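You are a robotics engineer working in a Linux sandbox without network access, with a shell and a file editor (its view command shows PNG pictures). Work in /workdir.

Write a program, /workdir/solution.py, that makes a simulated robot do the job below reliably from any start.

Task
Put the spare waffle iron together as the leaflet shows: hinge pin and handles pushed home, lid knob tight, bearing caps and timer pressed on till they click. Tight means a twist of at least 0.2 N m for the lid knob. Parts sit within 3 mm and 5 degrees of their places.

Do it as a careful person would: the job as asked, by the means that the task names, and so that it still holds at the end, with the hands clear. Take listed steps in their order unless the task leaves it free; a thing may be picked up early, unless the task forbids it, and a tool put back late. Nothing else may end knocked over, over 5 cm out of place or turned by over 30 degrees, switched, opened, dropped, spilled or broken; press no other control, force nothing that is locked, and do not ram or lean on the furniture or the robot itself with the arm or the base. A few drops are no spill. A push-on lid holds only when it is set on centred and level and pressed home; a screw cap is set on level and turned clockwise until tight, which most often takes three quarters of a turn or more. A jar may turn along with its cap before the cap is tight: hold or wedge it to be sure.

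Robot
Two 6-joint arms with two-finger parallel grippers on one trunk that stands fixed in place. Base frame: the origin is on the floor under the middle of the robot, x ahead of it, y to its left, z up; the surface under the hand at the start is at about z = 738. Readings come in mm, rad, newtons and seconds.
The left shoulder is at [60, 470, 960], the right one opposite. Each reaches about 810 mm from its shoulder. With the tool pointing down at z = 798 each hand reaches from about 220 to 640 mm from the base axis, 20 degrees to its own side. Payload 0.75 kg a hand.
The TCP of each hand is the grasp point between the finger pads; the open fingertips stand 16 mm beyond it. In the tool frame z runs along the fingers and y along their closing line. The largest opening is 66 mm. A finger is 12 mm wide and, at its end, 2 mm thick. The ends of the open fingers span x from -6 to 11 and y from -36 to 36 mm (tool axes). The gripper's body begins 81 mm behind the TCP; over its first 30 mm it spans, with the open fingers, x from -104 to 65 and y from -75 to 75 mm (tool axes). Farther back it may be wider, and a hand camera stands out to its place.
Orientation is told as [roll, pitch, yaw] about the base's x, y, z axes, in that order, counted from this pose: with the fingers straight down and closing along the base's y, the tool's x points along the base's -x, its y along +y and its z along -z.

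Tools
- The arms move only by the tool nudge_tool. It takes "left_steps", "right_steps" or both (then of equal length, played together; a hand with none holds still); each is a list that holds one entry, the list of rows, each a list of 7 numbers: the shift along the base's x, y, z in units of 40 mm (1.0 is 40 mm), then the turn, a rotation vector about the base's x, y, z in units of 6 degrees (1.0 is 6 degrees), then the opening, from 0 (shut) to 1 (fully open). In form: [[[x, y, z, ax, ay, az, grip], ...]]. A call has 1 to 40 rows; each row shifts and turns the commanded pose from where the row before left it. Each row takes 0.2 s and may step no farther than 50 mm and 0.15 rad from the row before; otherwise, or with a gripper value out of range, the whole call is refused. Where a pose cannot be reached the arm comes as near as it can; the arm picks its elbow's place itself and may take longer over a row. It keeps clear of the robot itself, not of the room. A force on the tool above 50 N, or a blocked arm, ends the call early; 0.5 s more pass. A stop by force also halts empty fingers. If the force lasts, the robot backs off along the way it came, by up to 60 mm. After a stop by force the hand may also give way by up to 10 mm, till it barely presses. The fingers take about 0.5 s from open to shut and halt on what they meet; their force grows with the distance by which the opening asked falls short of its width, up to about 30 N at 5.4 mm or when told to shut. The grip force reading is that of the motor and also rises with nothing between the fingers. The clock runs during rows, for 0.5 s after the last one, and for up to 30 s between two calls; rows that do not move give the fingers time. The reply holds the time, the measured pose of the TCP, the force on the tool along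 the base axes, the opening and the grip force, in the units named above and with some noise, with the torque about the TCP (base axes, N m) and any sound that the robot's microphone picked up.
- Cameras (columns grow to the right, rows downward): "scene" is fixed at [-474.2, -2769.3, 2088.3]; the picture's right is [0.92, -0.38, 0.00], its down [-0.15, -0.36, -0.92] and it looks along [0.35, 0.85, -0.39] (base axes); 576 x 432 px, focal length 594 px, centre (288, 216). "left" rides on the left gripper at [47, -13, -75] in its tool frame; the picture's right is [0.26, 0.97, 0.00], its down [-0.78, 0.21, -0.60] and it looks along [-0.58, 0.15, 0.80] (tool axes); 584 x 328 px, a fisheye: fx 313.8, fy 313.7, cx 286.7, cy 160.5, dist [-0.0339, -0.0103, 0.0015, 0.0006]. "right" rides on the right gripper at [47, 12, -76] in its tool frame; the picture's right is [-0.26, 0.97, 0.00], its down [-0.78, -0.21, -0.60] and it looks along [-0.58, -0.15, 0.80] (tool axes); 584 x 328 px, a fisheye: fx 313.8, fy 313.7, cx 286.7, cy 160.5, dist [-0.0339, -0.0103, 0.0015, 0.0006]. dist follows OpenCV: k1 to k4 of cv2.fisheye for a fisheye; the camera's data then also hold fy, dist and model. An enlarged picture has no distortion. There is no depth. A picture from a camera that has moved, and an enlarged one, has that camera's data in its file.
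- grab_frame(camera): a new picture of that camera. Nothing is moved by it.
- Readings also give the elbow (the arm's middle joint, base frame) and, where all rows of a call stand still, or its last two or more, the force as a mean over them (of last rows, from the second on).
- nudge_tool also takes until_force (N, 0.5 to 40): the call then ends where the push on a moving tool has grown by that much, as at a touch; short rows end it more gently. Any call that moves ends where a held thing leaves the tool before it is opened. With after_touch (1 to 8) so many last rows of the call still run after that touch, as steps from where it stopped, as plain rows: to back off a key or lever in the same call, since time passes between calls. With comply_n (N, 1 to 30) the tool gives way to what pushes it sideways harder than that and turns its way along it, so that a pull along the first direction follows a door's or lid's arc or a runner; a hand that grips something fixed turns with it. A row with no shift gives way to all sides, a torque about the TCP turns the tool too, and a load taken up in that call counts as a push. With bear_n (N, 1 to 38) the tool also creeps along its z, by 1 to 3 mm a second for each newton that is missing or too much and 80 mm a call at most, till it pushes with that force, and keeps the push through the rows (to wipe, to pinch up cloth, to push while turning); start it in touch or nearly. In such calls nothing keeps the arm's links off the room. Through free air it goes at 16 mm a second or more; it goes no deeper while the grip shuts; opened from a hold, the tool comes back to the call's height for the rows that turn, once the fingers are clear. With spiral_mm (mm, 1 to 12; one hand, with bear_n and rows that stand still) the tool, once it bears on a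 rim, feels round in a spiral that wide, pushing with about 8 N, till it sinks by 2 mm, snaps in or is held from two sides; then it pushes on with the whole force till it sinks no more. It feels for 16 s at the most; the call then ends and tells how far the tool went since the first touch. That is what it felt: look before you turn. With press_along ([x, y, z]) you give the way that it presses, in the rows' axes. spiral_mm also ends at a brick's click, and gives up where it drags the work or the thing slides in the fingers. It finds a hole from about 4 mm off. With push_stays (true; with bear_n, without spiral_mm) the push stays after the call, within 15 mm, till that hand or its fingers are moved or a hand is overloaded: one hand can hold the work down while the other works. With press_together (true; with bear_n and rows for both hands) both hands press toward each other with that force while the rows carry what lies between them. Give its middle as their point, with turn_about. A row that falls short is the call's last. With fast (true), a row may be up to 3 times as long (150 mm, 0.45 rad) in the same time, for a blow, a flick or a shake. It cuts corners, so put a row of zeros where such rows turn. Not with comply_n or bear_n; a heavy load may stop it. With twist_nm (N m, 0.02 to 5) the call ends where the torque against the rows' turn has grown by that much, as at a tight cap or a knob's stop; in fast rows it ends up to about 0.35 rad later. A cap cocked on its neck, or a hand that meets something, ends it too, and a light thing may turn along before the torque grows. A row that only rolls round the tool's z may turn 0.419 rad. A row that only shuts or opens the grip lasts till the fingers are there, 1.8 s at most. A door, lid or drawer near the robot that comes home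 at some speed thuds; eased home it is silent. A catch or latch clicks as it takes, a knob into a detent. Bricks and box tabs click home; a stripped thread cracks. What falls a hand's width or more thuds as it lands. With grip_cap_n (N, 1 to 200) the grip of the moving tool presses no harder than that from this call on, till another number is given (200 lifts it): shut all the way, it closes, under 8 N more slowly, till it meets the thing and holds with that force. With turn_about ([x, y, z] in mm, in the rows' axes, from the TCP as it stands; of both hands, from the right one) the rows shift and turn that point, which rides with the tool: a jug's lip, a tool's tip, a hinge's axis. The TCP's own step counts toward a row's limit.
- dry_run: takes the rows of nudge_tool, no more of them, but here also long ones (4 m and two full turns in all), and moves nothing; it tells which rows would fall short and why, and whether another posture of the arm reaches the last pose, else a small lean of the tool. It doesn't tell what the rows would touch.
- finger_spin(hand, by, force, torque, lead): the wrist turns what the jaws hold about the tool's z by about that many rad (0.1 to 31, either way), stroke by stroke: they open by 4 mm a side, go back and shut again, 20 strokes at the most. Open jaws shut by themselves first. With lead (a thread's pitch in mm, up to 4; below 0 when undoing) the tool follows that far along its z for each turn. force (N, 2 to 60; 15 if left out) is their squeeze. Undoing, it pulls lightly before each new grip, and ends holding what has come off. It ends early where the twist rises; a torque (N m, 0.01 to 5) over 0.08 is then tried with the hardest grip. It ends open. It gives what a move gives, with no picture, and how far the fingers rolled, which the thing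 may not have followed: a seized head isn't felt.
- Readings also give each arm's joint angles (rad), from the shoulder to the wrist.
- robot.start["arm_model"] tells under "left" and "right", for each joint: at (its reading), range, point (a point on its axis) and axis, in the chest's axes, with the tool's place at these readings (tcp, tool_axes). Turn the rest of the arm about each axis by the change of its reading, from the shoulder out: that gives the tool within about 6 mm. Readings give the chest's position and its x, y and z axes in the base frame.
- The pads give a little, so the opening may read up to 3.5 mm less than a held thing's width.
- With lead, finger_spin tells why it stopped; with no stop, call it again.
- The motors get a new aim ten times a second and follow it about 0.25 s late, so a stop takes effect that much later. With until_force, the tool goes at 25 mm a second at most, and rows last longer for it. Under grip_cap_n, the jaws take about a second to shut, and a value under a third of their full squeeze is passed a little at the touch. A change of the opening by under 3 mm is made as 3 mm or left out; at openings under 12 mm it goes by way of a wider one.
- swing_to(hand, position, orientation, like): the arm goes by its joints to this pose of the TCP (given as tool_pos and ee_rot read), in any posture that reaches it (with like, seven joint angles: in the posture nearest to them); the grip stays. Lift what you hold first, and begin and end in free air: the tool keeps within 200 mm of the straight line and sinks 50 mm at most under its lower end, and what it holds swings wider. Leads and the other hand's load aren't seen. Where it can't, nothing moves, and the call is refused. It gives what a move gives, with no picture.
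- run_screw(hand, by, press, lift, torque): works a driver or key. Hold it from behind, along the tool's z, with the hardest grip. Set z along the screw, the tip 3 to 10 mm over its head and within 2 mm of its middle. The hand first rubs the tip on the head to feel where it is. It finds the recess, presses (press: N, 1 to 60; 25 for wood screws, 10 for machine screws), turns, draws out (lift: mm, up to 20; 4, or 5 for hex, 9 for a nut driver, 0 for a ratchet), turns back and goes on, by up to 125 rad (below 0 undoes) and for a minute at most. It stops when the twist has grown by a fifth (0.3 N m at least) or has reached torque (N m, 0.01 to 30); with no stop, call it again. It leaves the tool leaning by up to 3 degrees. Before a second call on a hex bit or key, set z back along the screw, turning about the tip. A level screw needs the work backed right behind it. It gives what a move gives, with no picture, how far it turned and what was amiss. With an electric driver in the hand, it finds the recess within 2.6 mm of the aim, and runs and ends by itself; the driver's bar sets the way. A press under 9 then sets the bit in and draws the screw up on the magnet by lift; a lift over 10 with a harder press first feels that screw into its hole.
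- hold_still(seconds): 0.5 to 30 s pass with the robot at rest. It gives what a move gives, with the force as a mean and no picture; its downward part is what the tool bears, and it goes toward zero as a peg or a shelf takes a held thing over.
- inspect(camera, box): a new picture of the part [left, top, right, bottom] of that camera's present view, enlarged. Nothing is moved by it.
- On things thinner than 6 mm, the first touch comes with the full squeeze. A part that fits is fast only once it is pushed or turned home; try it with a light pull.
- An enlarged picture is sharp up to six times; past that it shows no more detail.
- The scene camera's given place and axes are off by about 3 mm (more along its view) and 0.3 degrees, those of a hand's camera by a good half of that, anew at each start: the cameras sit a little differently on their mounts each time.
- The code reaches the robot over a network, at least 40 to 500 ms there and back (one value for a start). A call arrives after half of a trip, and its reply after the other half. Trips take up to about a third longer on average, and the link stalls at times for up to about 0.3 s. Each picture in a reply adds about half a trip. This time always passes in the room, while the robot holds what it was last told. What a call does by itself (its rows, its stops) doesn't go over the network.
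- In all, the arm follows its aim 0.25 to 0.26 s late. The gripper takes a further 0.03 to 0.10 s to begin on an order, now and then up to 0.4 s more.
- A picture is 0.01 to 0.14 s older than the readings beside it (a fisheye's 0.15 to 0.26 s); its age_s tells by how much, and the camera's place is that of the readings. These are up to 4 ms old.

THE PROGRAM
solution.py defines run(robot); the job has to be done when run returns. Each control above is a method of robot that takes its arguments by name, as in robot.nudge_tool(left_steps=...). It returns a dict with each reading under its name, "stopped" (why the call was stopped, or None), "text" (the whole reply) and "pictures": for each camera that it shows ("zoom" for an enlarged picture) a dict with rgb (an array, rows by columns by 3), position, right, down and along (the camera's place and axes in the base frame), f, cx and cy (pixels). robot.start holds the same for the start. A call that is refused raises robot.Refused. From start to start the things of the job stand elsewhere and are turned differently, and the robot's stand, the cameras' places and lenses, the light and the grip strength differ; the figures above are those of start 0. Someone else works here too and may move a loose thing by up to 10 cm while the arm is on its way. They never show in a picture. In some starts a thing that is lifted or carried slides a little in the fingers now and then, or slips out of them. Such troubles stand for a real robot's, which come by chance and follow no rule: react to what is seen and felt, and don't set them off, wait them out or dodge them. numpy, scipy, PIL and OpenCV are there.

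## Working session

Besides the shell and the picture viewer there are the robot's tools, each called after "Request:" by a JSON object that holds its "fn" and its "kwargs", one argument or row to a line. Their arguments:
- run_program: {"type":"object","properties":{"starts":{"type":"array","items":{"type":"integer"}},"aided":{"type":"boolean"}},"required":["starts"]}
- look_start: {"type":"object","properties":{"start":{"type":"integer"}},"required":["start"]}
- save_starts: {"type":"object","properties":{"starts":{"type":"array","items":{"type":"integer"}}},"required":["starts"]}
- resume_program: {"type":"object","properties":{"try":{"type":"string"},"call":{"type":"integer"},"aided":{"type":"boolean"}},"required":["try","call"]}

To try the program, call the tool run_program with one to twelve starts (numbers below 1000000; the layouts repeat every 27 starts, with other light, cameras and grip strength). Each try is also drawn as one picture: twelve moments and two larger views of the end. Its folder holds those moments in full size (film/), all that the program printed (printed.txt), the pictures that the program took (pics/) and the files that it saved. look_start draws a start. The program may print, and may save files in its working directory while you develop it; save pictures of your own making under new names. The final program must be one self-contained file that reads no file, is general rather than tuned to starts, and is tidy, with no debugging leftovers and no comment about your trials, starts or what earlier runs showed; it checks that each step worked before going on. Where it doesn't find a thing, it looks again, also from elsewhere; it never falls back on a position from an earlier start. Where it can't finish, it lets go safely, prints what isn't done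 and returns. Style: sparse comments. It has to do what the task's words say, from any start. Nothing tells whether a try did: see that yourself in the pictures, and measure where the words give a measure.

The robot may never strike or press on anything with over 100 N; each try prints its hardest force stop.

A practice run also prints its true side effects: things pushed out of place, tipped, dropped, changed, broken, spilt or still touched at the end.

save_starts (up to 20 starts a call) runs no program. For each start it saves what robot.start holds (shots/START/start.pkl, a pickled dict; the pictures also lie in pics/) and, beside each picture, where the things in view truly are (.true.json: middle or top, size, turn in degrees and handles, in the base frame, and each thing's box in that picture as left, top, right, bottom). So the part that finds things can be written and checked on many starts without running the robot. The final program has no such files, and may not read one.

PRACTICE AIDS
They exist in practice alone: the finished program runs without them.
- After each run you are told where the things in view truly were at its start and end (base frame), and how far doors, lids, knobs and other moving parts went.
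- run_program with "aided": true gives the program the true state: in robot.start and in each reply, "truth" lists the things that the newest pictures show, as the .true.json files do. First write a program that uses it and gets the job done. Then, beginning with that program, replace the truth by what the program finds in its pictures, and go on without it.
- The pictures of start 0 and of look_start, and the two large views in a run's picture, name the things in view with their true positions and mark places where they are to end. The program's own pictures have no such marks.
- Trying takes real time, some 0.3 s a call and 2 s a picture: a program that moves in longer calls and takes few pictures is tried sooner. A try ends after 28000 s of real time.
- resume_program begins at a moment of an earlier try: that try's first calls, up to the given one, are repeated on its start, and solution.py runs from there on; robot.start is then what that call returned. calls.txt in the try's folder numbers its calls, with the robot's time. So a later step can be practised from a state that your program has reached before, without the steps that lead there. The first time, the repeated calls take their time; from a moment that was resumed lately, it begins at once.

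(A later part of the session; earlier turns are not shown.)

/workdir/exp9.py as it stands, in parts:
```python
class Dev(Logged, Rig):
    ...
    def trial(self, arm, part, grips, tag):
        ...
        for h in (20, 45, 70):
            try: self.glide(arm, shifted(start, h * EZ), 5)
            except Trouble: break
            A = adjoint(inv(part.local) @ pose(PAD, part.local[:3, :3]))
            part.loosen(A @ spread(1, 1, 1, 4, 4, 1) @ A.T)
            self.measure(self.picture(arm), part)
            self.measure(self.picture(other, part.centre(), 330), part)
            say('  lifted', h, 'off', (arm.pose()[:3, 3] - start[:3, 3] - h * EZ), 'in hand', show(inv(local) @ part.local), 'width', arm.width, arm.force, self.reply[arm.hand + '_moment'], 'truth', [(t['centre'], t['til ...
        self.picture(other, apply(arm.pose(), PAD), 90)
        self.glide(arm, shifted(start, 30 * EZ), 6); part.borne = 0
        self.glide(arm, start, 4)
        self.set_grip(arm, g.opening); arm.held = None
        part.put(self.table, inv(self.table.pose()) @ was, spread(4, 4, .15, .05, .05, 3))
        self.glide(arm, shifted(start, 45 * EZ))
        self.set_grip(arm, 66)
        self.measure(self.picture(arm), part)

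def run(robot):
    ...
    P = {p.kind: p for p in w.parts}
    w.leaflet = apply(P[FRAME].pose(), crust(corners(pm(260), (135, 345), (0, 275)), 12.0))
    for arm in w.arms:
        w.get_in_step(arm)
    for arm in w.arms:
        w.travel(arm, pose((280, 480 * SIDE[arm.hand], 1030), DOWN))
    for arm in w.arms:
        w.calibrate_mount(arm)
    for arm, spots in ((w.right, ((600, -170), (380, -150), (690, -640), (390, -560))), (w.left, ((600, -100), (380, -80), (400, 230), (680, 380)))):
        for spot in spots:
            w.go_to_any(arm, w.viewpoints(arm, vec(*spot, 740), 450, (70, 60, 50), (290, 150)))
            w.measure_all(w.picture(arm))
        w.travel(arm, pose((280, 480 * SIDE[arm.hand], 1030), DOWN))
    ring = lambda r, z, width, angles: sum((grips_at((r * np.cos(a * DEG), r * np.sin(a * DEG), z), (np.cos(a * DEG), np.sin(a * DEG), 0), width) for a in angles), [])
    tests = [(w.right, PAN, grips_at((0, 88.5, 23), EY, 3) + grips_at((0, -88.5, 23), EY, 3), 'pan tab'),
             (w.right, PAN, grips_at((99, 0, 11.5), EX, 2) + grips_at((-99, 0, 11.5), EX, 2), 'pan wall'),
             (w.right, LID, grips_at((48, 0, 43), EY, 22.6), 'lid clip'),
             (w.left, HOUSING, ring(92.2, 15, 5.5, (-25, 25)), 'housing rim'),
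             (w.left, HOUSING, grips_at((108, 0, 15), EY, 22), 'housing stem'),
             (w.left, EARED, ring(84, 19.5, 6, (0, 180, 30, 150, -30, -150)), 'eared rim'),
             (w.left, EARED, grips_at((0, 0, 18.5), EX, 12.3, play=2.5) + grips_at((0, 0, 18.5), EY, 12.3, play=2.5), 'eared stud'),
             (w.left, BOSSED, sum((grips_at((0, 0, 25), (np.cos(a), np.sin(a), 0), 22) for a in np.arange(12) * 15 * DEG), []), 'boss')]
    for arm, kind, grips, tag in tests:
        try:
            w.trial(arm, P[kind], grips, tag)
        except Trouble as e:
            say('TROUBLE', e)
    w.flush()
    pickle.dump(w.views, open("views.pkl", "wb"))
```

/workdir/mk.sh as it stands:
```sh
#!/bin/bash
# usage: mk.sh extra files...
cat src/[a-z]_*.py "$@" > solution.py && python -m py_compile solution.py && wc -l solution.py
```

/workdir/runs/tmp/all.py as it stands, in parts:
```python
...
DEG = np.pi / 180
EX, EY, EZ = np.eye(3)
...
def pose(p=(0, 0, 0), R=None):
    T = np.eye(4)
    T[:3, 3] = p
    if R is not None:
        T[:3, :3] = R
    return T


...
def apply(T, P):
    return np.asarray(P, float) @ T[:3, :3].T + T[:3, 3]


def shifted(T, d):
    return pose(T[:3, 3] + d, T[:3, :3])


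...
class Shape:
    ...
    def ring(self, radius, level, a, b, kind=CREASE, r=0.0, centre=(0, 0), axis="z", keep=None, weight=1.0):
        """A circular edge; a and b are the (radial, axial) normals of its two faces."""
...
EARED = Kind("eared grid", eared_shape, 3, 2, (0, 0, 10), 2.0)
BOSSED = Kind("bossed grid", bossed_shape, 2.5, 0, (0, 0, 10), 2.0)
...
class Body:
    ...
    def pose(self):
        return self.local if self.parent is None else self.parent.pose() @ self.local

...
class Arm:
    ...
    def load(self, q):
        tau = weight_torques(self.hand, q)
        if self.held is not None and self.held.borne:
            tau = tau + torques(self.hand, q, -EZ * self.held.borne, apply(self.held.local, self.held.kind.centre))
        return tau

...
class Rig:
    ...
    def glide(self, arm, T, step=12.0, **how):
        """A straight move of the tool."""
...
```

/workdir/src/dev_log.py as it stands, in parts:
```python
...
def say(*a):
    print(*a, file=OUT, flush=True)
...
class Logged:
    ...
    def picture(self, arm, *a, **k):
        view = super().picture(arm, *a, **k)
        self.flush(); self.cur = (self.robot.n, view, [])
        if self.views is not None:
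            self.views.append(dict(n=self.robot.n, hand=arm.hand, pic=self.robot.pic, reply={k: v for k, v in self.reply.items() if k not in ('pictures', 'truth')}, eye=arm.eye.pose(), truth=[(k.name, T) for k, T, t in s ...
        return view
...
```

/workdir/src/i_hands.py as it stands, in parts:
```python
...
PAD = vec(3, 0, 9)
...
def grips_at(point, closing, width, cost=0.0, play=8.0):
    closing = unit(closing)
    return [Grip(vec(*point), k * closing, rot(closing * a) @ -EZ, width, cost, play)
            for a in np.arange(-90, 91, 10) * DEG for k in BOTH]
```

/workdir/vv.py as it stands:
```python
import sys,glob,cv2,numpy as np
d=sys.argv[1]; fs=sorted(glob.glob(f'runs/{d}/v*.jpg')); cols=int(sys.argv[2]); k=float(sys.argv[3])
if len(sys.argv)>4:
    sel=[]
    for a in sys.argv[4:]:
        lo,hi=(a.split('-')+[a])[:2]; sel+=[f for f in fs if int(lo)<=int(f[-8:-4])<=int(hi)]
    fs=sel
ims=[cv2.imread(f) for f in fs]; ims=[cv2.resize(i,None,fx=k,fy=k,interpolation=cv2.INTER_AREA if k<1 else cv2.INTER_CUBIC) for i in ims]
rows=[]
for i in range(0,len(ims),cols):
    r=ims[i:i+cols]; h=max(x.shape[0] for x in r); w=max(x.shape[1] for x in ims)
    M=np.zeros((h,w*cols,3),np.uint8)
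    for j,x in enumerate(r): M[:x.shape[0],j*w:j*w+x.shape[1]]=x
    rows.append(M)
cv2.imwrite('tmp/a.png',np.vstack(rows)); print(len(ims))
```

```bash
cd /workdir && head -40 alltruth.txt; cat runs/013_start16/printed.txt | head -60; grep -n "=====\|lifted\|width\|grip cost\|at grasp\|!!" runs/013_start16/out.txt | cut -c1-260 | tail -22
```

```text
START 0 15
    waffle iron frame    [591.0, -113.0, 790.0] [340.0, 210.0, 104.0] -84.0 0 [738.0, 842.0] {}
    drip pan             [762.0, -538.0, 754.0] [200.0, 180.0, 32.0] -130.0 0 [738.0, 770.0] {}
    bearing block        [337.0, -168.0, 758.0] [24.0, 38.0, 40.0] -98.0 0 [738.0, 778.0] {}
    bearing block        [457.0, -282.0, 758.0] [24.0, 38.0, 40.0] 61.0 0 [738.0, 778.0] {}
    iron housing         [337.0, 285.0, 762.0] [418.0, 190.0, 49.0] 95.0 0 [738.0, 787.0] {}
    eared waffle grid    [585.0, 185.0, 750.0] [174.0, 230.0, 25.0] -87.0 0 [738.0, 763.0] {}
    bossed waffle grid   [655.0, 442.0, 767.0] [174.0, 174.0, 57.0] -12.0 0 [738.0, 795.0] {}
    iron lid             [451.0, -560.0, 761.0] [375.0, 190.0, 46.0] -77.0 0 [738.0, 784.0] {}
    hinge pin            [332.0, -307.0, 748.0] [20.0, 90.0, 20.0] -157.0 0 [738.0, 758.0] {}
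    iron handle          [393.0, -88.0, 748.0] [74.0, 24.0, 20.0] -22.0 0 [738.0, 758.0] {}
    iron handle          [699.0, -331.0, 748.0] [74.0, 24.0, 20.0] -7.0 0 [738.0, 758.0] {}
    bearing cap          [373.0, 3.0, 756.0] [31.0, 49.0, 36.0] -58.0 0 [738.0, 774.0] {}
    bearing cap          [272.0, -40.0, 756.0] [31.0, 49.0, 36.0] 150.0 0 [738.0, 774.0] {}
    lid knob             [310.0, -112.0, 748.0] [30.0, 30.0, 21.0] -140.0 0 [738.0, 759.0] {}
    clip-on timer        [423.0, -191.0, 748.0] [48.0, 36.0, 20.0] -64.0 0 [738.0, 758.0] {}
START 1 15
    waffle iron frame    [635.0, -116.0, 795.0] [340.0, 210.0, 104.0] -85.0 0 [743.0, 847.0] {}
    drip pan             [701.0, -568.0, 759.0] [200.0, 180.0, 32.0] 25.0 0 [743.0, 775.0] {}
    bearing block        [434.0, -18.0, 763.0] [24.0, 38.0, 40.0] -117.0 0 [743.0, 783.0] {}
    bearing block        [462.0, -115.0, 763.0] [24.0, 38.0, 40.0] -97.0 0 [743.0, 783.0] {}
    iron housing         [371.0, 271.0, 767.0] [418.0, 190.0, 49.0] -84.0 0 [743.0, 792.0] {}
    eared waffle grid    [628.0, 184.0, 755.0] [174.0, 230.0, 25.0] -86.0 0 [743.0, 768.0] {}
    bossed waffle grid   [669.0, 393.0, 772.0] [174.0, 174.0, 57.0] -89.0 0 [743.0, 800.0] {}
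    iron lid             [447.0, -562.0, 766.0] [375.0, 190.0, 46.0] -86.0 0 [743.0, 789.0] {}
    hinge pin            [456.0, -183.0, 753.0] [20.0, 90.0, 20.0] -80.0 0 [743.0, 763.0] {}
    iron handle          [457.0, -282.0, 753.0] [74.0, 24.0, 20.0] -134.0 0 [743.0, 763.0] {}
    iron handle          [742.0, -358.0, 753.0] [74.0, 24.0, 20.0] 100.0 0 [743.0, 763.0] {}
    bearing cap          [363.0, -200.0, 761.0] [31.0, 49.0, 36.0] -23.0 0 [743.0, 779.0] {}
    bearing cap          [391.0, -82.0, 761.0] [31.0, 49.0, 36.0] -168.0 0 [743.0, 779.0] {}
    lid knob             [329.0, -304.0, 753.0] [30.0, 30.0, 21.0] 129.0 0 [743.0, 764.0] {}
    clip-on timer        [313.0, -25.0, 753.0] [48.0, 36.0, 20.0] -69.0 0 [743.0, 763.0] {}
START 2 15
    waffle iron frame    [586.0, -157.0, 796.0] [340.0, 210.0, 104.0] -91.0 0 [744.0, 848.0] {}
    drip pan             [635.0, -626.0, 760.0] [200.0, 180.0, 32.0] -34.0 0 [744.0, 776.0] {}
    bearing block        [375.0, -37.0, 764.0] [24.0, 38.0, 40.0] -154.0 0 [744.0, 784.0] {}
    bearing block        [265.0, -93.0, 764.0] [24.0, 38.0, 40.0] 77.0 0 [744.0, 784.0] {}
    iron housing         [377.0, 255.0, 768.0] [418.0, 190.0, 49.0] -89.0 0 [744.0, 793.0] {}
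    eared waffle grid    [610.0, 142.0, 756.0] [174.0, 230.0, 25.0] -91.0 0 [744.0, 769.0] {}
    bossed waffle grid   [697.0, 367.0, 773.0] [174.0, 174.0, 57.0] -17.0 0 [744.0, 801.0] {}
159:  lifted 70 off [ 1.25 -1.04  4.77] in hand (-1.5 1.9 -10.4 | 3.0 7.4 3.9) width 0.0 [-1.07  0.26 -4.51] [-0.18, -0.2, 0.01] truth [([713.0, 140.0, 760.0], 0)]
161:===== eared stud call 189
162:  grip cost 0.96 clear 1.1 (629.3 135.8 770.1 | -180.0 -30.0 -2.7) [ 0.64  1.06  0.89 -0.44  0.74 -2.33]
167:  at grasp (13.6 3.4 -11.1 | -0.8 1.7 -0.6) [-9.74  6.36 14.03]
168:  width 0.0 force 25.5 (12.9 7.1 -11.7 | -1.2 1.8 -0.2) [-10.77   6.56  12.28]
171:  lifted 20 off [ -1.5    2.37 -13.78] in hand (0.0 0.0 0.0 | 0.0 0.0 0.0) width 0.0 [10.75 -8.23 -7.17] [0.01, 0.0, 0.01] truth [([719.0, 141.0, 760.0], 0)]
174:  lifted 45 off [ 0.44  2.17 -1.72] in hand (0.0 0.0 0.0 | 0.0 0.0 0.0) width 0.0 [ 3.39 -2.15 -7.2 ] [-0.11, -0.22, -0.13] truth [([719.0, 141.0, 760.0], 0)]
177:  lifted 70 off [0.9  1.63 0.24] in hand (0.0 0.0 0.0 | 0.0 0.0 0.0) width 0.0 [ 3.57 -2.3  -6.75] [-0.12, -0.25, -0.08] truth [([719.0, 141.0, 760.0], 0)]
179:===== boss call 214
180:  grip cost 0.78 clear 2.3 (751.9 353.4 779.0 | -180.0 40.0 176.0) [ 0.21  1.07  0.9  -0.22  0.44  0.26]
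183:  at grasp (0.4 0.0 0.6 | -0.0 0.2 0.1) [-13.71   3.33   4.77]
184:  width 21.3 force 32.7 (0.1 -0.4 0.6 | 0.1 0.1 0.1) [-15.18   3.1    4.75]
187:  lifted 20 off [ -3.26   0.17 -17.81] in hand (-1.0 0.2 -0.5 | -0.6 1.3 0.4) width 21.3 [ 19.18  -4.66 -16.46] [-0.09, -0.5, -0.07] truth [([753.0, 351.0, 776.0], 0)]
188:   !! call 228 nudge_tool {'stopped': 'stopped in row 5 (left hand): the force on the tool passed its limit at 50 N (the readings are from after the stop); the commanded pose is now the measured one', 'stops so far': '1, the hardest at 50 N'}
191:  lifted 45 off [ -4.58   0.56 -42.97] in hand (-1.0 0.2 -0.5 | -0.8 1.8 1.1) width 21.3 [-12.8   3.7  -0.3] [0.03, -0.6, -0.03] truth [([752.0, 352.0, 776.0], 0)]
192:   !! call 231 nudge_tool {'stopped': 'stopped in row 9 (left hand): the force on the tool passed its limit at 50 N (the readings are from after the stop); the commanded pose is now the measured one', 'stops so far': '2, the hardest at 50 N'}
195:  lifted 70 off [-11.7    1.71 -68.55] in hand (-1.7 -0.2 -0.3 | -1.6 3.6 1.5) width 21.3 [-11.1   2.2  -0.3] [0.06, -0.4, -0.03] truth [([744.0, 353.0, 776.0], 0)]
196:   !! call 235 nudge_tool {'stops so far': '2, the hardest at 50 N'}
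197:   !! call 236 nudge_tool {'stops so far': '2, the hardest at 50 N'}
198:   !! call 237 nudge_tool {'stops so far': '2, the hardest at 50 N'}
199:   !! call 238 nudge_tool {'stops so far': '2, the hardest at 50 N'}
200:   !! call 239 nudge_tool {'stops so far': '2, the hardest at 50 N'}
```

```bash
cd /workdir && python - <<'E'
import re,numpy as np
S={}
for l in open('alltruth.txt'):
    if l.startswith('START'): s=int(l.split()[1]); S[s]=[]
    else:
        m=re.match(r'\s+(.*?)\s+\[(.*?)\] \[(.*?)\] (\S+)',l)
        S[s].append((m[1],np.array(eval(m[2])),float(m[4])))
L=np.array([60,470]);R=np.array([60,-470])
for s in range(27):
    d={n:(c,y) for n,c,y in S[s]}
    f=lambda n,sh:(int(d[n][0][0]),int(d[n][0][1]),int(np.linalg.norm(d[n][0][:2]-sh)))
    print(s,'frame',f('waffle iron frame',R),'bossed',f('bossed waffle grid',L),'eared',f('eared waffle grid',L),'hous',f('iron housing',L),'pan',f('drip pan',R),'lid',f('iron lid',R))
E
python topview.py
```

```text
0 frame (591, -113, 639) bossed (655, 442, 595) eared (585, 185, 597) hous (337, 285, 333) pan (762, -538, 705) lid (451, -560, 401)
1 frame (635, -116, 675) bossed (669, 393, 613) eared (628, 184, 635) hous (371, 271, 369) pan (701, -568, 648) lid (447, -562, 397)
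2 frame (586, -157, 612) bossed (697, 367, 645) eared (610, 142, 640) hous (377, 255, 383) pan (635, -626, 595) lid (370, -579, 328)
3 frame (618, -188, 625) bossed (674, 314, 633) eared (636, 101, 684) hous (408, 216, 430) pan (723, -656, 688) lid (388, -639, 368)
4 frame (683, -225, 669) bossed (717, 330, 671) eared (683, 103, 723) hous (426, 138, 494) pan (757, -643, 718) lid (444, -664, 430)
5 frame (685, -141, 706) bossed (755, 370, 702) eared (694, 146, 711) hous (442, 226, 453) pan (765, -563, 711) lid (437, -549, 385)
6 frame (627, -140, 656) bossed (715, 397, 659) eared (646, 144, 670) hous (400, 255, 402) pan (613, -630, 575) lid (373, -533, 319)
7 frame (626, -63, 697) bossed (725, 408, 667) eared (633, 212, 628) hous (381, 319, 354) pan (749, -523, 691) lid (421, -496, 361)
8 frame (596, -124, 637) bossed (762, 362, 710) eared (634, 157, 653) hous (393, 274, 386) pan (593, -562, 540) lid (369, -483, 309)
9 frame (596, -82, 661) bossed (710, 470, 650) eared (678, 252, 655) hous (377, 347, 340) pan (670, -544, 614) lid (346, -464, 286)
10 frame (622, -116, 664) bossed (672, 433, 613) eared (629, 202, 628) hous (382, 286, 370) pan (774, -517, 715) lid (403, -538, 349)
11 frame (592, -108, 643) bossed (679, 437, 619) eared (658, 192, 659) hous (389, 272, 383) pan (651, -575, 600) lid (333, -494, 274)
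12 frame (589, -144, 621) bossed (649, 350, 601) eared (603, 139, 635) hous (359, 249, 371) pan (749, -562, 695) lid (402, -597, 364)
13 frame (633, -177, 643) bossed (661, 380, 607) eared (611, 140, 642) hous (369, 228, 392) pan (763, -588, 712) lid (443, -563, 394)
14 frame (562, -203, 568) bossed (667, 306, 628) eared (596, 79, 663) hous (370, 194, 415) pan (676, -688, 653) lid (292, -599, 265)
15 frame (599, -188, 608) bossed (695, 332, 649) eared (630, 132, 662) hous (388, 190, 431) pan (612, -657, 582) lid (367, -593, 330)
16 frame (616, -162, 635) bossed (756, 351, 706) eared (636, 134, 666) hous (391, 234, 406) pan (598, -672, 574) lid (350, -552, 301)
17 frame (630, -215, 624) bossed (688, 318, 646) eared (617, 94, 672) hous (363, 165, 429) pan (704, -694, 681) lid (441, -627, 412)
18 frame (599, -189, 607) bossed (696, 302, 657) eared (621, 95, 674) hous (380, 204, 416) pan (669, -645, 633) lid (359, -578, 317)
19 frame (680, -195, 678) bossed (733, 333, 686) eared (665, 93, 712) hous (407, 137, 480) pan (760, -642, 720) lid (480, -598, 439)
20 frame (599, -130, 637) bossed (723, 400, 666) eared (674, 191, 674) hous (398, 265, 395) pan (609, -583, 560) lid (321, -485, 261)
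21 frame (607, -197, 611) bossed (716, 320, 672) eared (639, 113, 680) hous (412, 197, 445) pan (664, -625, 623) lid (326, -590, 291)
22 frame (615, -151, 640) bossed (646, 377, 593) eared (632, 145, 657) hous (387, 245, 396) pan (694, -622, 651) lid (374, -553, 324)
23 frame (597, -172, 614) bossed (669, 347, 621) eared (614, 120, 655) hous (378, 196, 419) pan (677, -580, 626) lid (384, -603, 350)
24 frame (633, -211, 628) bossed (598, 346, 552) eared (614, 105, 663) hous (367, 201, 408) pan (691, -685, 666) lid (440, -622, 409)
25 frame (619, -230, 608) bossed (734, 281, 699) eared (651, 49, 725) hous (397, 122, 484) pan (689, -692, 667) lid (373, -629, 351)
26 frame (639, -233, 625) bossed (716, 267, 686) eared (644, 44, 722) hous (399, 173, 450) pan (706, -733, 697) lid (398, -610, 365)
```

View /workdir/tmp/a.png

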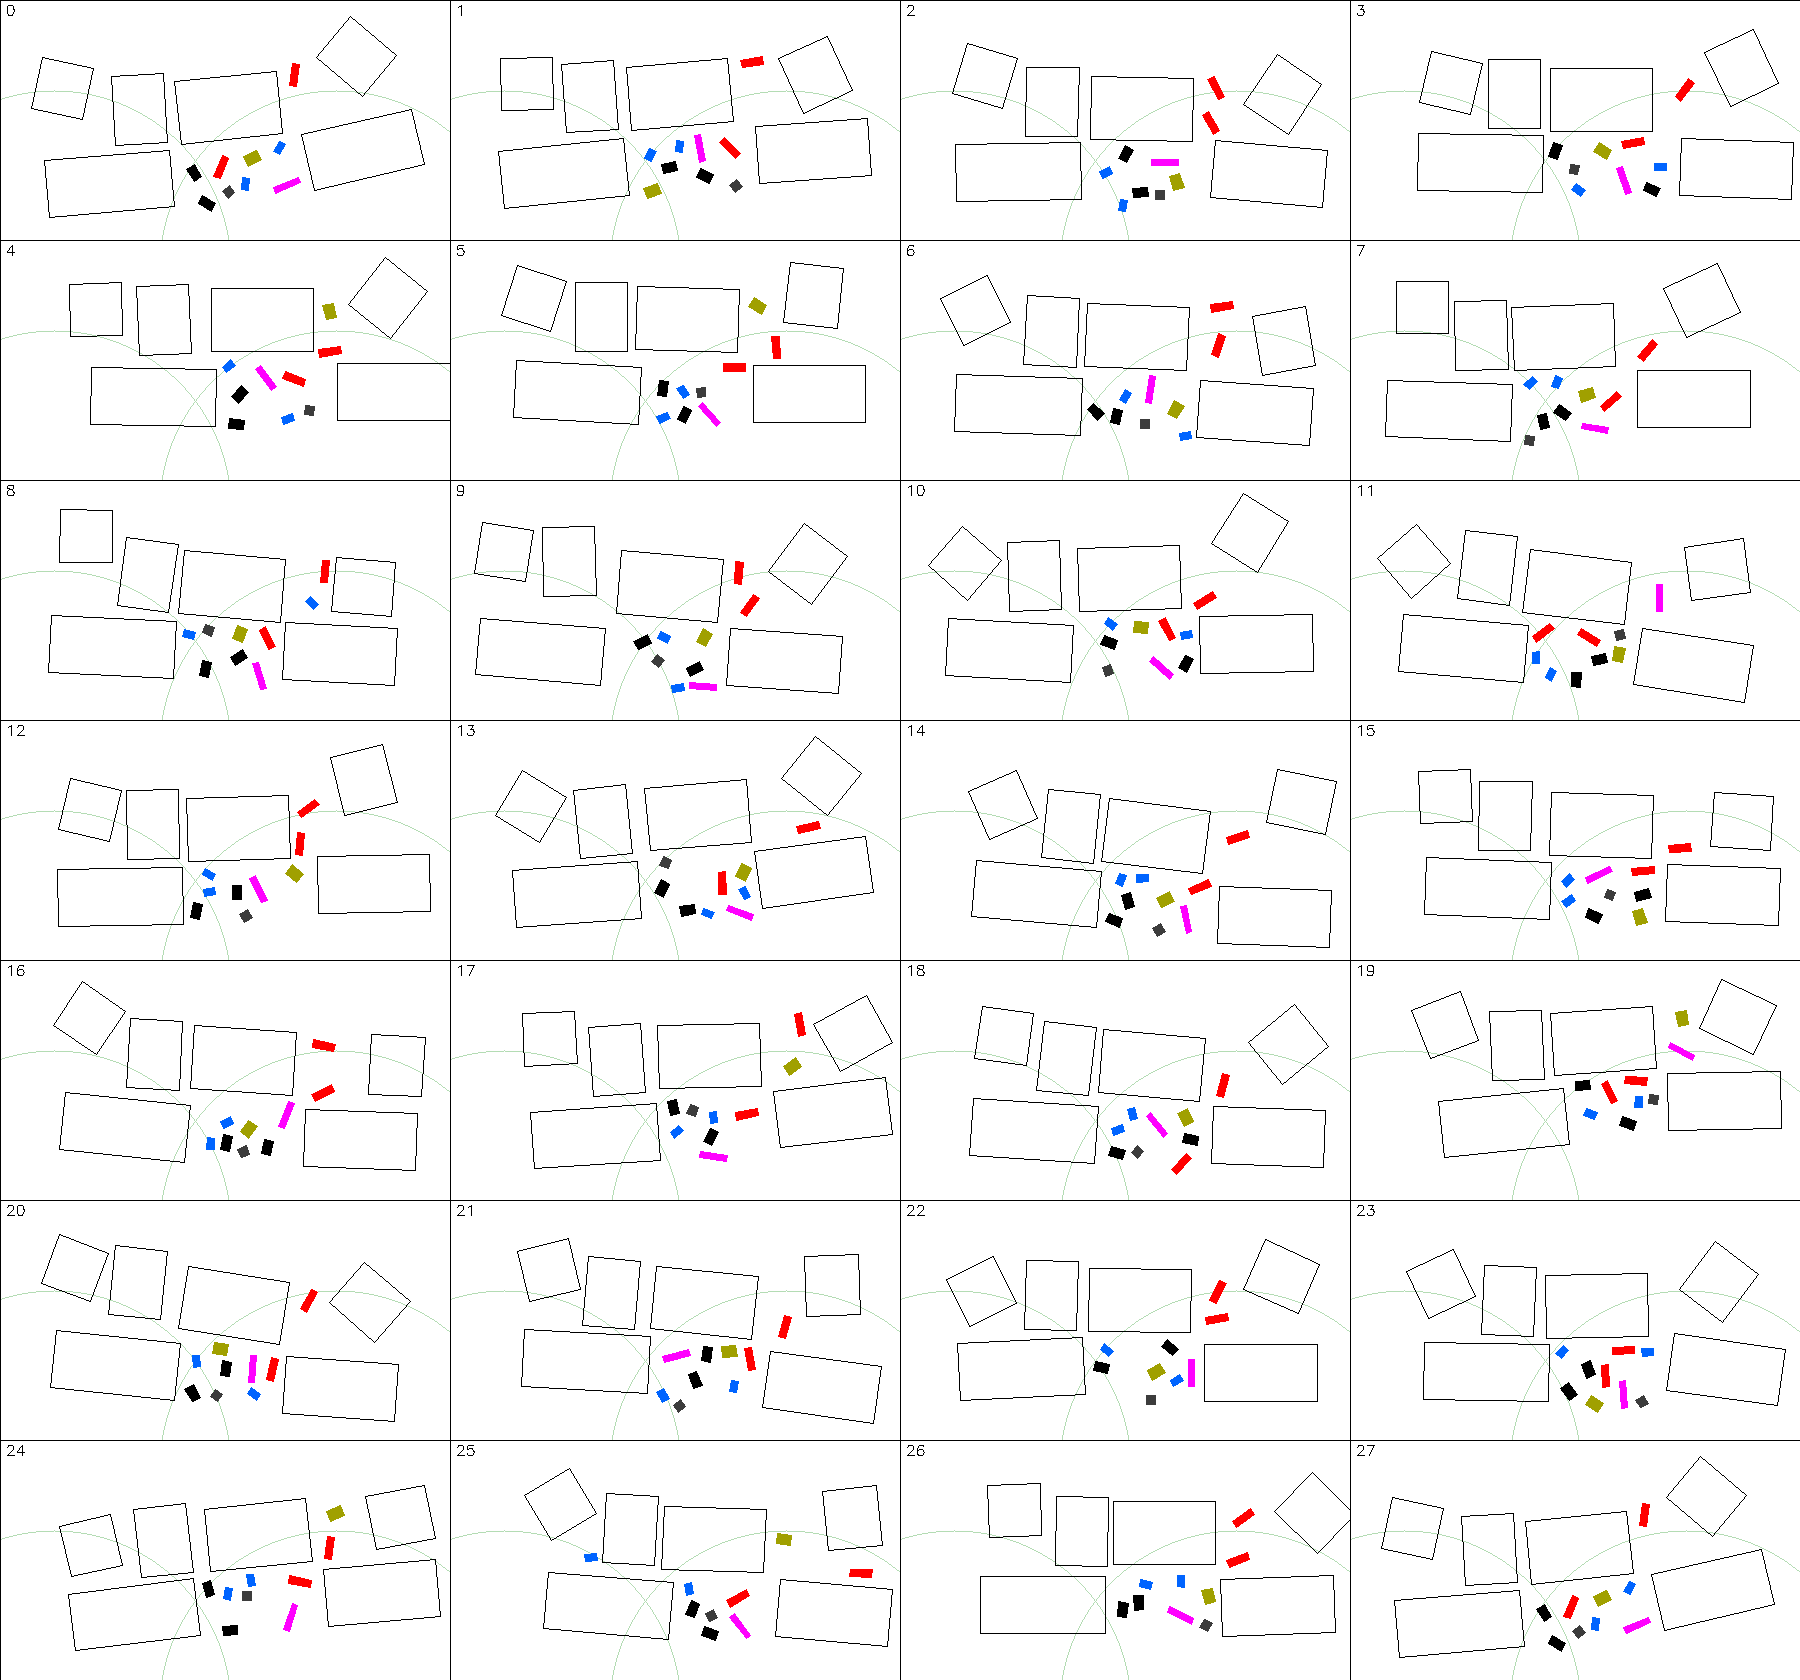

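```bash
cd /workdir && python - <<'E'
s=open('exp9.py').read()
s=s.replace("for arm, spots in ((w.right, ((600, -170), (380, -150), (690, -640), (390, -560))), (w.left, ((600, -100), (380, -80), (400, 230), (680, 380)))):","for arm, spots in ((w.right, ((600, -170), (380, -150))), (w.left, ((600, -100), (400, 230), (640, 150), (680, 380)))):")
a=s.index("    tests = ["); b=s.index("    for arm, kind, grips, tag in tests")
s=s[:a]+'''    tests = [(w.left, BOSSED, sum((grips_at((0, 0, 25), (np.cos(a), np.sin(a), 0), 22) for a in np.arange(12) * 15 * DEG), []), 'boss'),
             (w.left, EARED, ring(84, 19.5, 6, (0, 180, 30, 150, -30, -150, 60, -60, 120, -120)), 'eared rim'),
             (w.left, EARED, grips_at((0, 0, 18.5), EX, 12.3, play=2.5) + grips_at((0, 0, 18.5), EY, 12.3, play=2.5), 'eared stud')]
'''+s[b:]
s=s.replace("        self.picture(other, apply(arm.pose(), PAD), 90)\n","        self.picture(other, apply(arm.pose(), PAD), 90)\n        top = arm.pose()\n        for h in (-20, -40, -20, 0):\n            try: self.glide(arm, shifted(top, h * EZ), 5); say('   updown', h, arm.force, arm.q)\n            except Trouble: pass\n")
open('exp10.py','w').write(s)
E
./mk.sh src/dev_log.py exp10.py
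```

```text
1580 solution.py
```

Request:
{"fn": "run_program", "kwargs": {
  "starts": [24],
  "aided": true
}}

```text
start 24: the program ran to its end; ended at 211 s after 119 calls; force stops 0; side effects: none; picture: runs/014_start24/film.png
truly, at the start (base frame, mm): waffle iron frame middle [633.0, -211.0, 801.0], turned -84.0 degrees; drip pan middle [691.0, -685.0, 765.0], turned -79.0 degrees; bearing block middle [437.0, -111.0, 769.0], turned -101.0 degrees; bearing block middle [483.0, -187.0, 769.0], turned -83.0 degrees; iron housing middle [367.0, 201.0, 774.0], turned -83.0 degrees; eared waffle grid middle [614.0, 105.0, 762.0], turned -84.0 degrees; bossed waffle grid middle [598.0, 346.0, 778.0], turned -77.0 degrees; iron lid middle [440.0, -622.0, 772.0], turned -85.0 degrees; hinge pin middle [359.0, -319.0, 759.0], turned -109.0 degrees; iron handle middle [478.0, -350.0, 759.0], turned -101.0 degrees; iron handle middle [589.0, -448.0, 759.0], turned -9.0 degrees; bearing cap middle [454.0, -45.0, 767.0], turned -74.0 degrees; bearing cap middle [315.0, -118.0, 767.0], turned -178.0 degrees; lid knob middle [429.0, -172.0, 760.0], turned 180.0 degrees; clip-on timer middle [705.0, -468.0, 759.0], turned -68.0 degrees
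truly, at the end (base frame, mm): waffle iron frame middle [633.0, -211.0, 801.0], turned -84.0 degrees; drip pan middle [691.0, -685.0, 765.0], turned -79.0 degrees; bearing block middle [437.0, -111.0, 769.0], turned -101.0 degrees; bearing block middle [483.0, -187.0, 769.0], turned -83.0 degrees; iron housing middle [367.0, 201.0, 774.0], turned -83.0 degrees; eared waffle grid middle [621.0, 102.0, 762.0], turned -83.0 degrees; bossed waffle grid middle [599.0, 346.0, 778.0], turned -77.0 degrees; iron lid middle [440.0, -622.0, 772.0], turned -85.0 degrees; hinge pin middle [359.0, -319.0, 759.0], turned -109.0 degrees; iron handle middle [478.0, -350.0, 759.0], turned -101.0 degrees; iron handle middle [589.0, -448.0, 759.0], turned -9.0 degrees; bearing cap middle [454.0, -45.0, 767.0], turned -74.0 degrees; bearing cap middle [315.0, -118.0, 767.0], turned -178.0 degrees; lid knob middle [429.0, -172.0, 760.0], turned 180.0 degrees; leaflet middle [864.0, -201.0, 882.0], turned -84.0 degrees
truly, parts that move: high chair tray turns from 0 (shut) to 95 (open) degrees: -0 at the start, -0 to -0 on the way, -0 at the end
```

```bash
cd /workdir && grep "=====\|lifted\|width\|grip cost\|at grasp\|!!\|updown\|no grip\|TROU" runs/014_start24/out.txt | cut -c1-230; ls runs/014_start24/v*.jpg | tr '\n' ' ' | sed 's/runs.014_start24.v//g'
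```

```text
===== boss call 26
  grip cost 0.03 clear 4.1 (601.8 347.6 781.7 | 180.0 -0.0 163.1) [ 0.2   0.93  1.02  0.08  1.19 -0.07]
  at grasp (-0.3 -0.6 -0.6 | 0.2 -0.1 0.0) [ 3.42 -0.32  3.57]
  width 21.0 force 33.3 (-0.1 -0.4 -0.3 | 0.2 -0.1 0.0) [-0.74  0.09  3.74]
  lifted 20 off [-1.62 -0.32 -1.93] in hand (0.4 -0.4 -0.2 | 0.1 -0.1 1.0) width 21.0 [ 9.2  -1.68 -9.09] [0.14, 0.19, -0.01] truth [([597.0, 346.0, 796.0], 0)]
  lifted 45 off [-0.91 -0.21 -1.64] in hand (0.3 -0.5 0.0 | 0.1 0.1 1.7) width 21.0 [ 7.41 -1.74 -8.99] [-0.02, -0.21, 0.0] truth [([598.0, 346.0, 821.0], 0)]
  lifted 70 off [-1.11  0.72 -1.16] in hand (0.4 -0.5 -0.1 | 0.2 0.1 1.7) width 21.0 [ 2.03 -0.62 -9.91] [0.02, -0.25, 0.03] truth [([598.0, 347.0, 846.0], 1)]
   updown -20 [ 2.74 -0.75  1.92] [ 0.19  0.85  0.97  0.08  1.31 -0.08]
   updown -40 [ 2.76 -0.68  1.86] [ 0.19  0.87  1.02  0.08  1.25 -0.08]
   updown -20 [ 1.25 -0.45 -9.9 ] [ 0.19  0.86  0.99  0.08  1.3  -0.08]
   updown 0 [15.33 -2.98 -6.88] [ 0.2   0.83  0.95  0.08  1.36 -0.08]
===== eared rim call 58
  grip cost 0.19 clear 2.6 (567.4 176.0 776.7 | -180.0 0.0 -143.9) [0.5  1.09 0.71 0.08 1.34 1.15]
  at grasp (-1.9 -2.6 -5.0 | 0.8 -0.3 -0.1) [ 2.16 -0.57  7.13]
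  width 6.8 force 32.9 (-1.2 -1.6 -5.2 | 0.4 -0.1 0.3) [-10.12   5.96   8.09]
  lifted 20 off [-1.61 -1.05 -6.99] in hand (-0.5 1.6 -3.3 | -0.7 1.7 1.1) width 6.8 [ 27.79 -14.65  -7.46] [0.39, 0.3, -0.04] truth [([613.0, 105.0, 771.0], 2)]
  lifted 45 off [-2.67 -0.01 -3.39] in hand (-0.5 1.6 -3.6 | -0.7 1.9 1.2) width 6.8 [  2.67  -1.78 -10.21] [0.09, -0.1, -0.01] truth [([612.0, 106.0, 799.0], 3)]
  lifted 70 off [-0.41 -0.4   1.4 ] in hand (-0.7 1.6 -3.5 | -0.6 2.1 1.2) width 6.8 [ 1.12 -0.83 -9.18] [-0.1, -0.05, 0.02] truth [([615.0, 105.0, 830.0], 2)]
   updown -20 [ 3.   -1.79  2.06] [0.5  1.01 0.66 0.08 1.45 1.14]
   updown -40 [-4.58  2.15  0.64] [0.5  1.04 0.69 0.08 1.4  1.15]
   updown -20 [ 5.75 -3.24 -9.65] [0.5  1.02 0.67 0.08 1.45 1.14]
   updown 0 [ 2.43 -1.28 -8.67] [0.5  1.01 0.61 0.08 1.52 1.14]
===== eared stud call 90
  grip cost 0.92 clear 1.1 (610.2 106.4 772.9 | 180.0 -30.0 7.2) [ 0.67  1.14  0.71 -0.38  0.96 -2.12]
  at grasp (6.8 2.3 -5.5 | -0.5 0.7 -0.0) [-15.01  11.74   7.71]
  width 0.0 force 25.6 (7.9 2.2 -4.9 | -0.5 0.9 -0.1) [-16.97  13.05   6.98]
  lifted 20 off [ 0.43  1.46 -3.97] in hand (6.8 -0.9 -3.9 | -2.5 4.7 -0.3) width 0.0 [ 4.08 -3.38 -7.48] [-0.13, -0.17, -0.06] truth [([623.0, 95.0, 762.0], 0)]
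  lifted 45 off [ 1.3  -1.27  5.04] in hand (6.8 -0.9 -3.9 | -2.5 4.7 -0.3) width 0.0 [ 19.37 -15.54  -4.63] [0.26, 0.1, 0.08] truth [([623.0, 95.0, 762.0], 0)]
  lifted 70 off [-1.05  1.2  -0.49] in hand (6.8 -0.9 -3.9 | -2.5 4.7 -0.3) width 0.0 [ 5.45 -3.95 -5.75] [0.15, 0.05, 0.04] truth [([623.0, 95.0, 762.0], 0)]
   updown -20 [ 1.36 -0.94  3.87] [ 0.67  1.06  0.65 -0.35  1.06 -2.18]
   updown -40 [ 3.48 -2.5   3.79] [ 0.67  1.09  0.69 -0.37  1.01 -2.15]
   updown -20 [ 7.56 -5.68 -6.26] [ 0.67  1.08  0.66 -0.36  1.06 -2.17]
   updown 0 [ 16.07 -12.66  -4.54] [ 0.67  1.04  0.64 -0.34  1.09 -2.2 ]
0006.jpg 0008.jpg 0010.jpg 0012.jpg 0014.jpg 0016.jpg 0019.jpg 0021.jpg 0023.jpg 0025.jpg 0029.jpg 0030.jpg 0040.jpg 0041.jpg 0043.jpg 0044.jpg 0046.jpg 0047.jpg 0048.jpg 0058.jpg 0061.jpg 0062.jpg 0072.jpg 0073.jpg 0075.jpg 0076.jpg 0078.jpg 0079.jpg 0080.jpg 0090.jpg 0093.jpg 0094.jpg 0101.jpg 0102.jpg 0104.jpg 0105.jpg 0107.jpg 0108.jpg 0109.jpg 0119.jpg 
```

```bash
cd /workdir && ls runs/013_start16/film; sed -n '214,240p' runs/013_start16/calls.txt | cut -c1-200; python - <<'E'
import pickle
V=pickle.load(open('runs/013_start16/views.pkl','rb'))
for v in V[-11:]:
    r=v['reply']; print(v['n'],v['hand'],r['left_tool_pos'],r['left_joint angles'],r['left_elbow'],r['right_tool_pos'],r['right_elbow'])
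E
rm -f tmp/a.png; python vv.py 013_start16 3 0.9 217-240
```

```text
00_0s.png
01_29s.png
02_55s.png
03_85s.png
04_111s.png
05_133s.png
06_168s.png
07_201s.png
08_253s.png
09_316s.png
10_371s.png
11_449s.png
214 398.9 s grab_frame
215 408.7 s nudge_tool
216 411.4 s nudge_tool
217 415.2 s nudge_tool
218 415.6 s grab_frame
219 416.4 s inspect
220 418.6 s nudge_tool
221 420.4 s nudge_tool
222 421.9 s nudge_tool
223 424.1 s nudge_tool
224 426.1 s nudge_tool
225 428.4 s nudge_tool
226 428.9 s grab_frame
227 429.6 s inspect
228 431.8 s nudge_tool
229 432.2 s grab_frame
230 433.0 s inspect
231 435.8 s nudge_tool
232 436.2 s grab_frame
233 437.0 s inspect
234 437.7 s inspect
235 440.5 s nudge_tool
236 442.4 s nudge_tool
237 444.5 s nudge_tool
238 446.4 s nudge_tool
239 448.3 s nudge_tool
240 448.7 s grab_frame
214 left [627.9, 117.7, 827.8] [0.642, 0.977, 0.0, 0.88, -0.414, 0.801, -2.368] [286.0, 300.9, 1078.2] [437.0, -80.1, 1013.9] [184.0, -351.0, 1212.8]
218 left [749.8, 344.1, 833.1] [0.209, 0.986, 0.0, 0.911, -0.201, 0.517, 0.243] [336.9, 411.0, 1076.2] [457.2, 146.3, 927.1] [216.0, -231.9, 1072.1]
219 left [749.8, 344.1, 833.1] [0.209, 0.986, 0.0, 0.911, -0.201, 0.517, 0.243] [336.9, 411.0, 1076.2] [457.2, 146.3, 927.1] [216.0, -231.9, 1072.1]
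226 left [747.5, 343.2, 788.1] [0.209, 1.066, 0.0, 0.897, -0.213, 0.475, 0.253] [345.0, 409.0, 1053.1] [457.2, 146.3, 927.1] [216.0, -231.9, 1072.1]
227 right [747.5, 343.2, 788.1] [0.209, 1.066, 0.0, 0.897, -0.213, 0.475, 0.253] [345.0, 409.0, 1053.1] [457.2, 146.3, 927.1] [216.0, -231.9, 1072.1]
229 left [746.5, 344.1, 787.8] [0.208, 1.065, 0.0, 0.895, -0.197, 0.483, 0.232] [345.0, 410.1, 1052.9] [457.3, 146.2, 927.1] [216.0, -232.0, 1073.1]
230 right [746.5, 344.1, 787.8] [0.208, 1.065, 0.0, 0.895, -0.197, 0.483, 0.232] [345.0, 410.1, 1052.9] [457.3, 146.2, 927.1] [216.0, -232.0, 1073.1]
232 left [739.6, 345.8, 787.8] [0.208, 1.051, 0.0, 0.909, -0.19, 0.522, 0.23] [344.0, 409.9, 1057.1] [457.3, 146.2, 927.1] [216.0, -232.0, 1073.1]
233 right [739.6, 345.8, 787.8] [0.208, 1.051, 0.0, 0.909, -0.19, 0.522, 0.23] [344.0, 409.9, 1057.1] [457.3, 146.2, 927.1] [216.0, -232.0, 1073.1]
234 right [739.6, 345.8, 787.8] [0.208, 1.051, 0.0, 0.909, -0.19, 0.522, 0.23] [344.0, 409.9, 1057.1] [457.3, 146.2, 927.1] [216.0, -232.0, 1073.1]
240 left [752.5, 342.5, 843.1] [0.208, 0.972, 0.0, 0.913, -0.19, 0.503, 0.218] [334.8, 412.0, 1080.0] [457.3, 146.1, 927.1] [216.0, -232.0, 1073.1]
10
```

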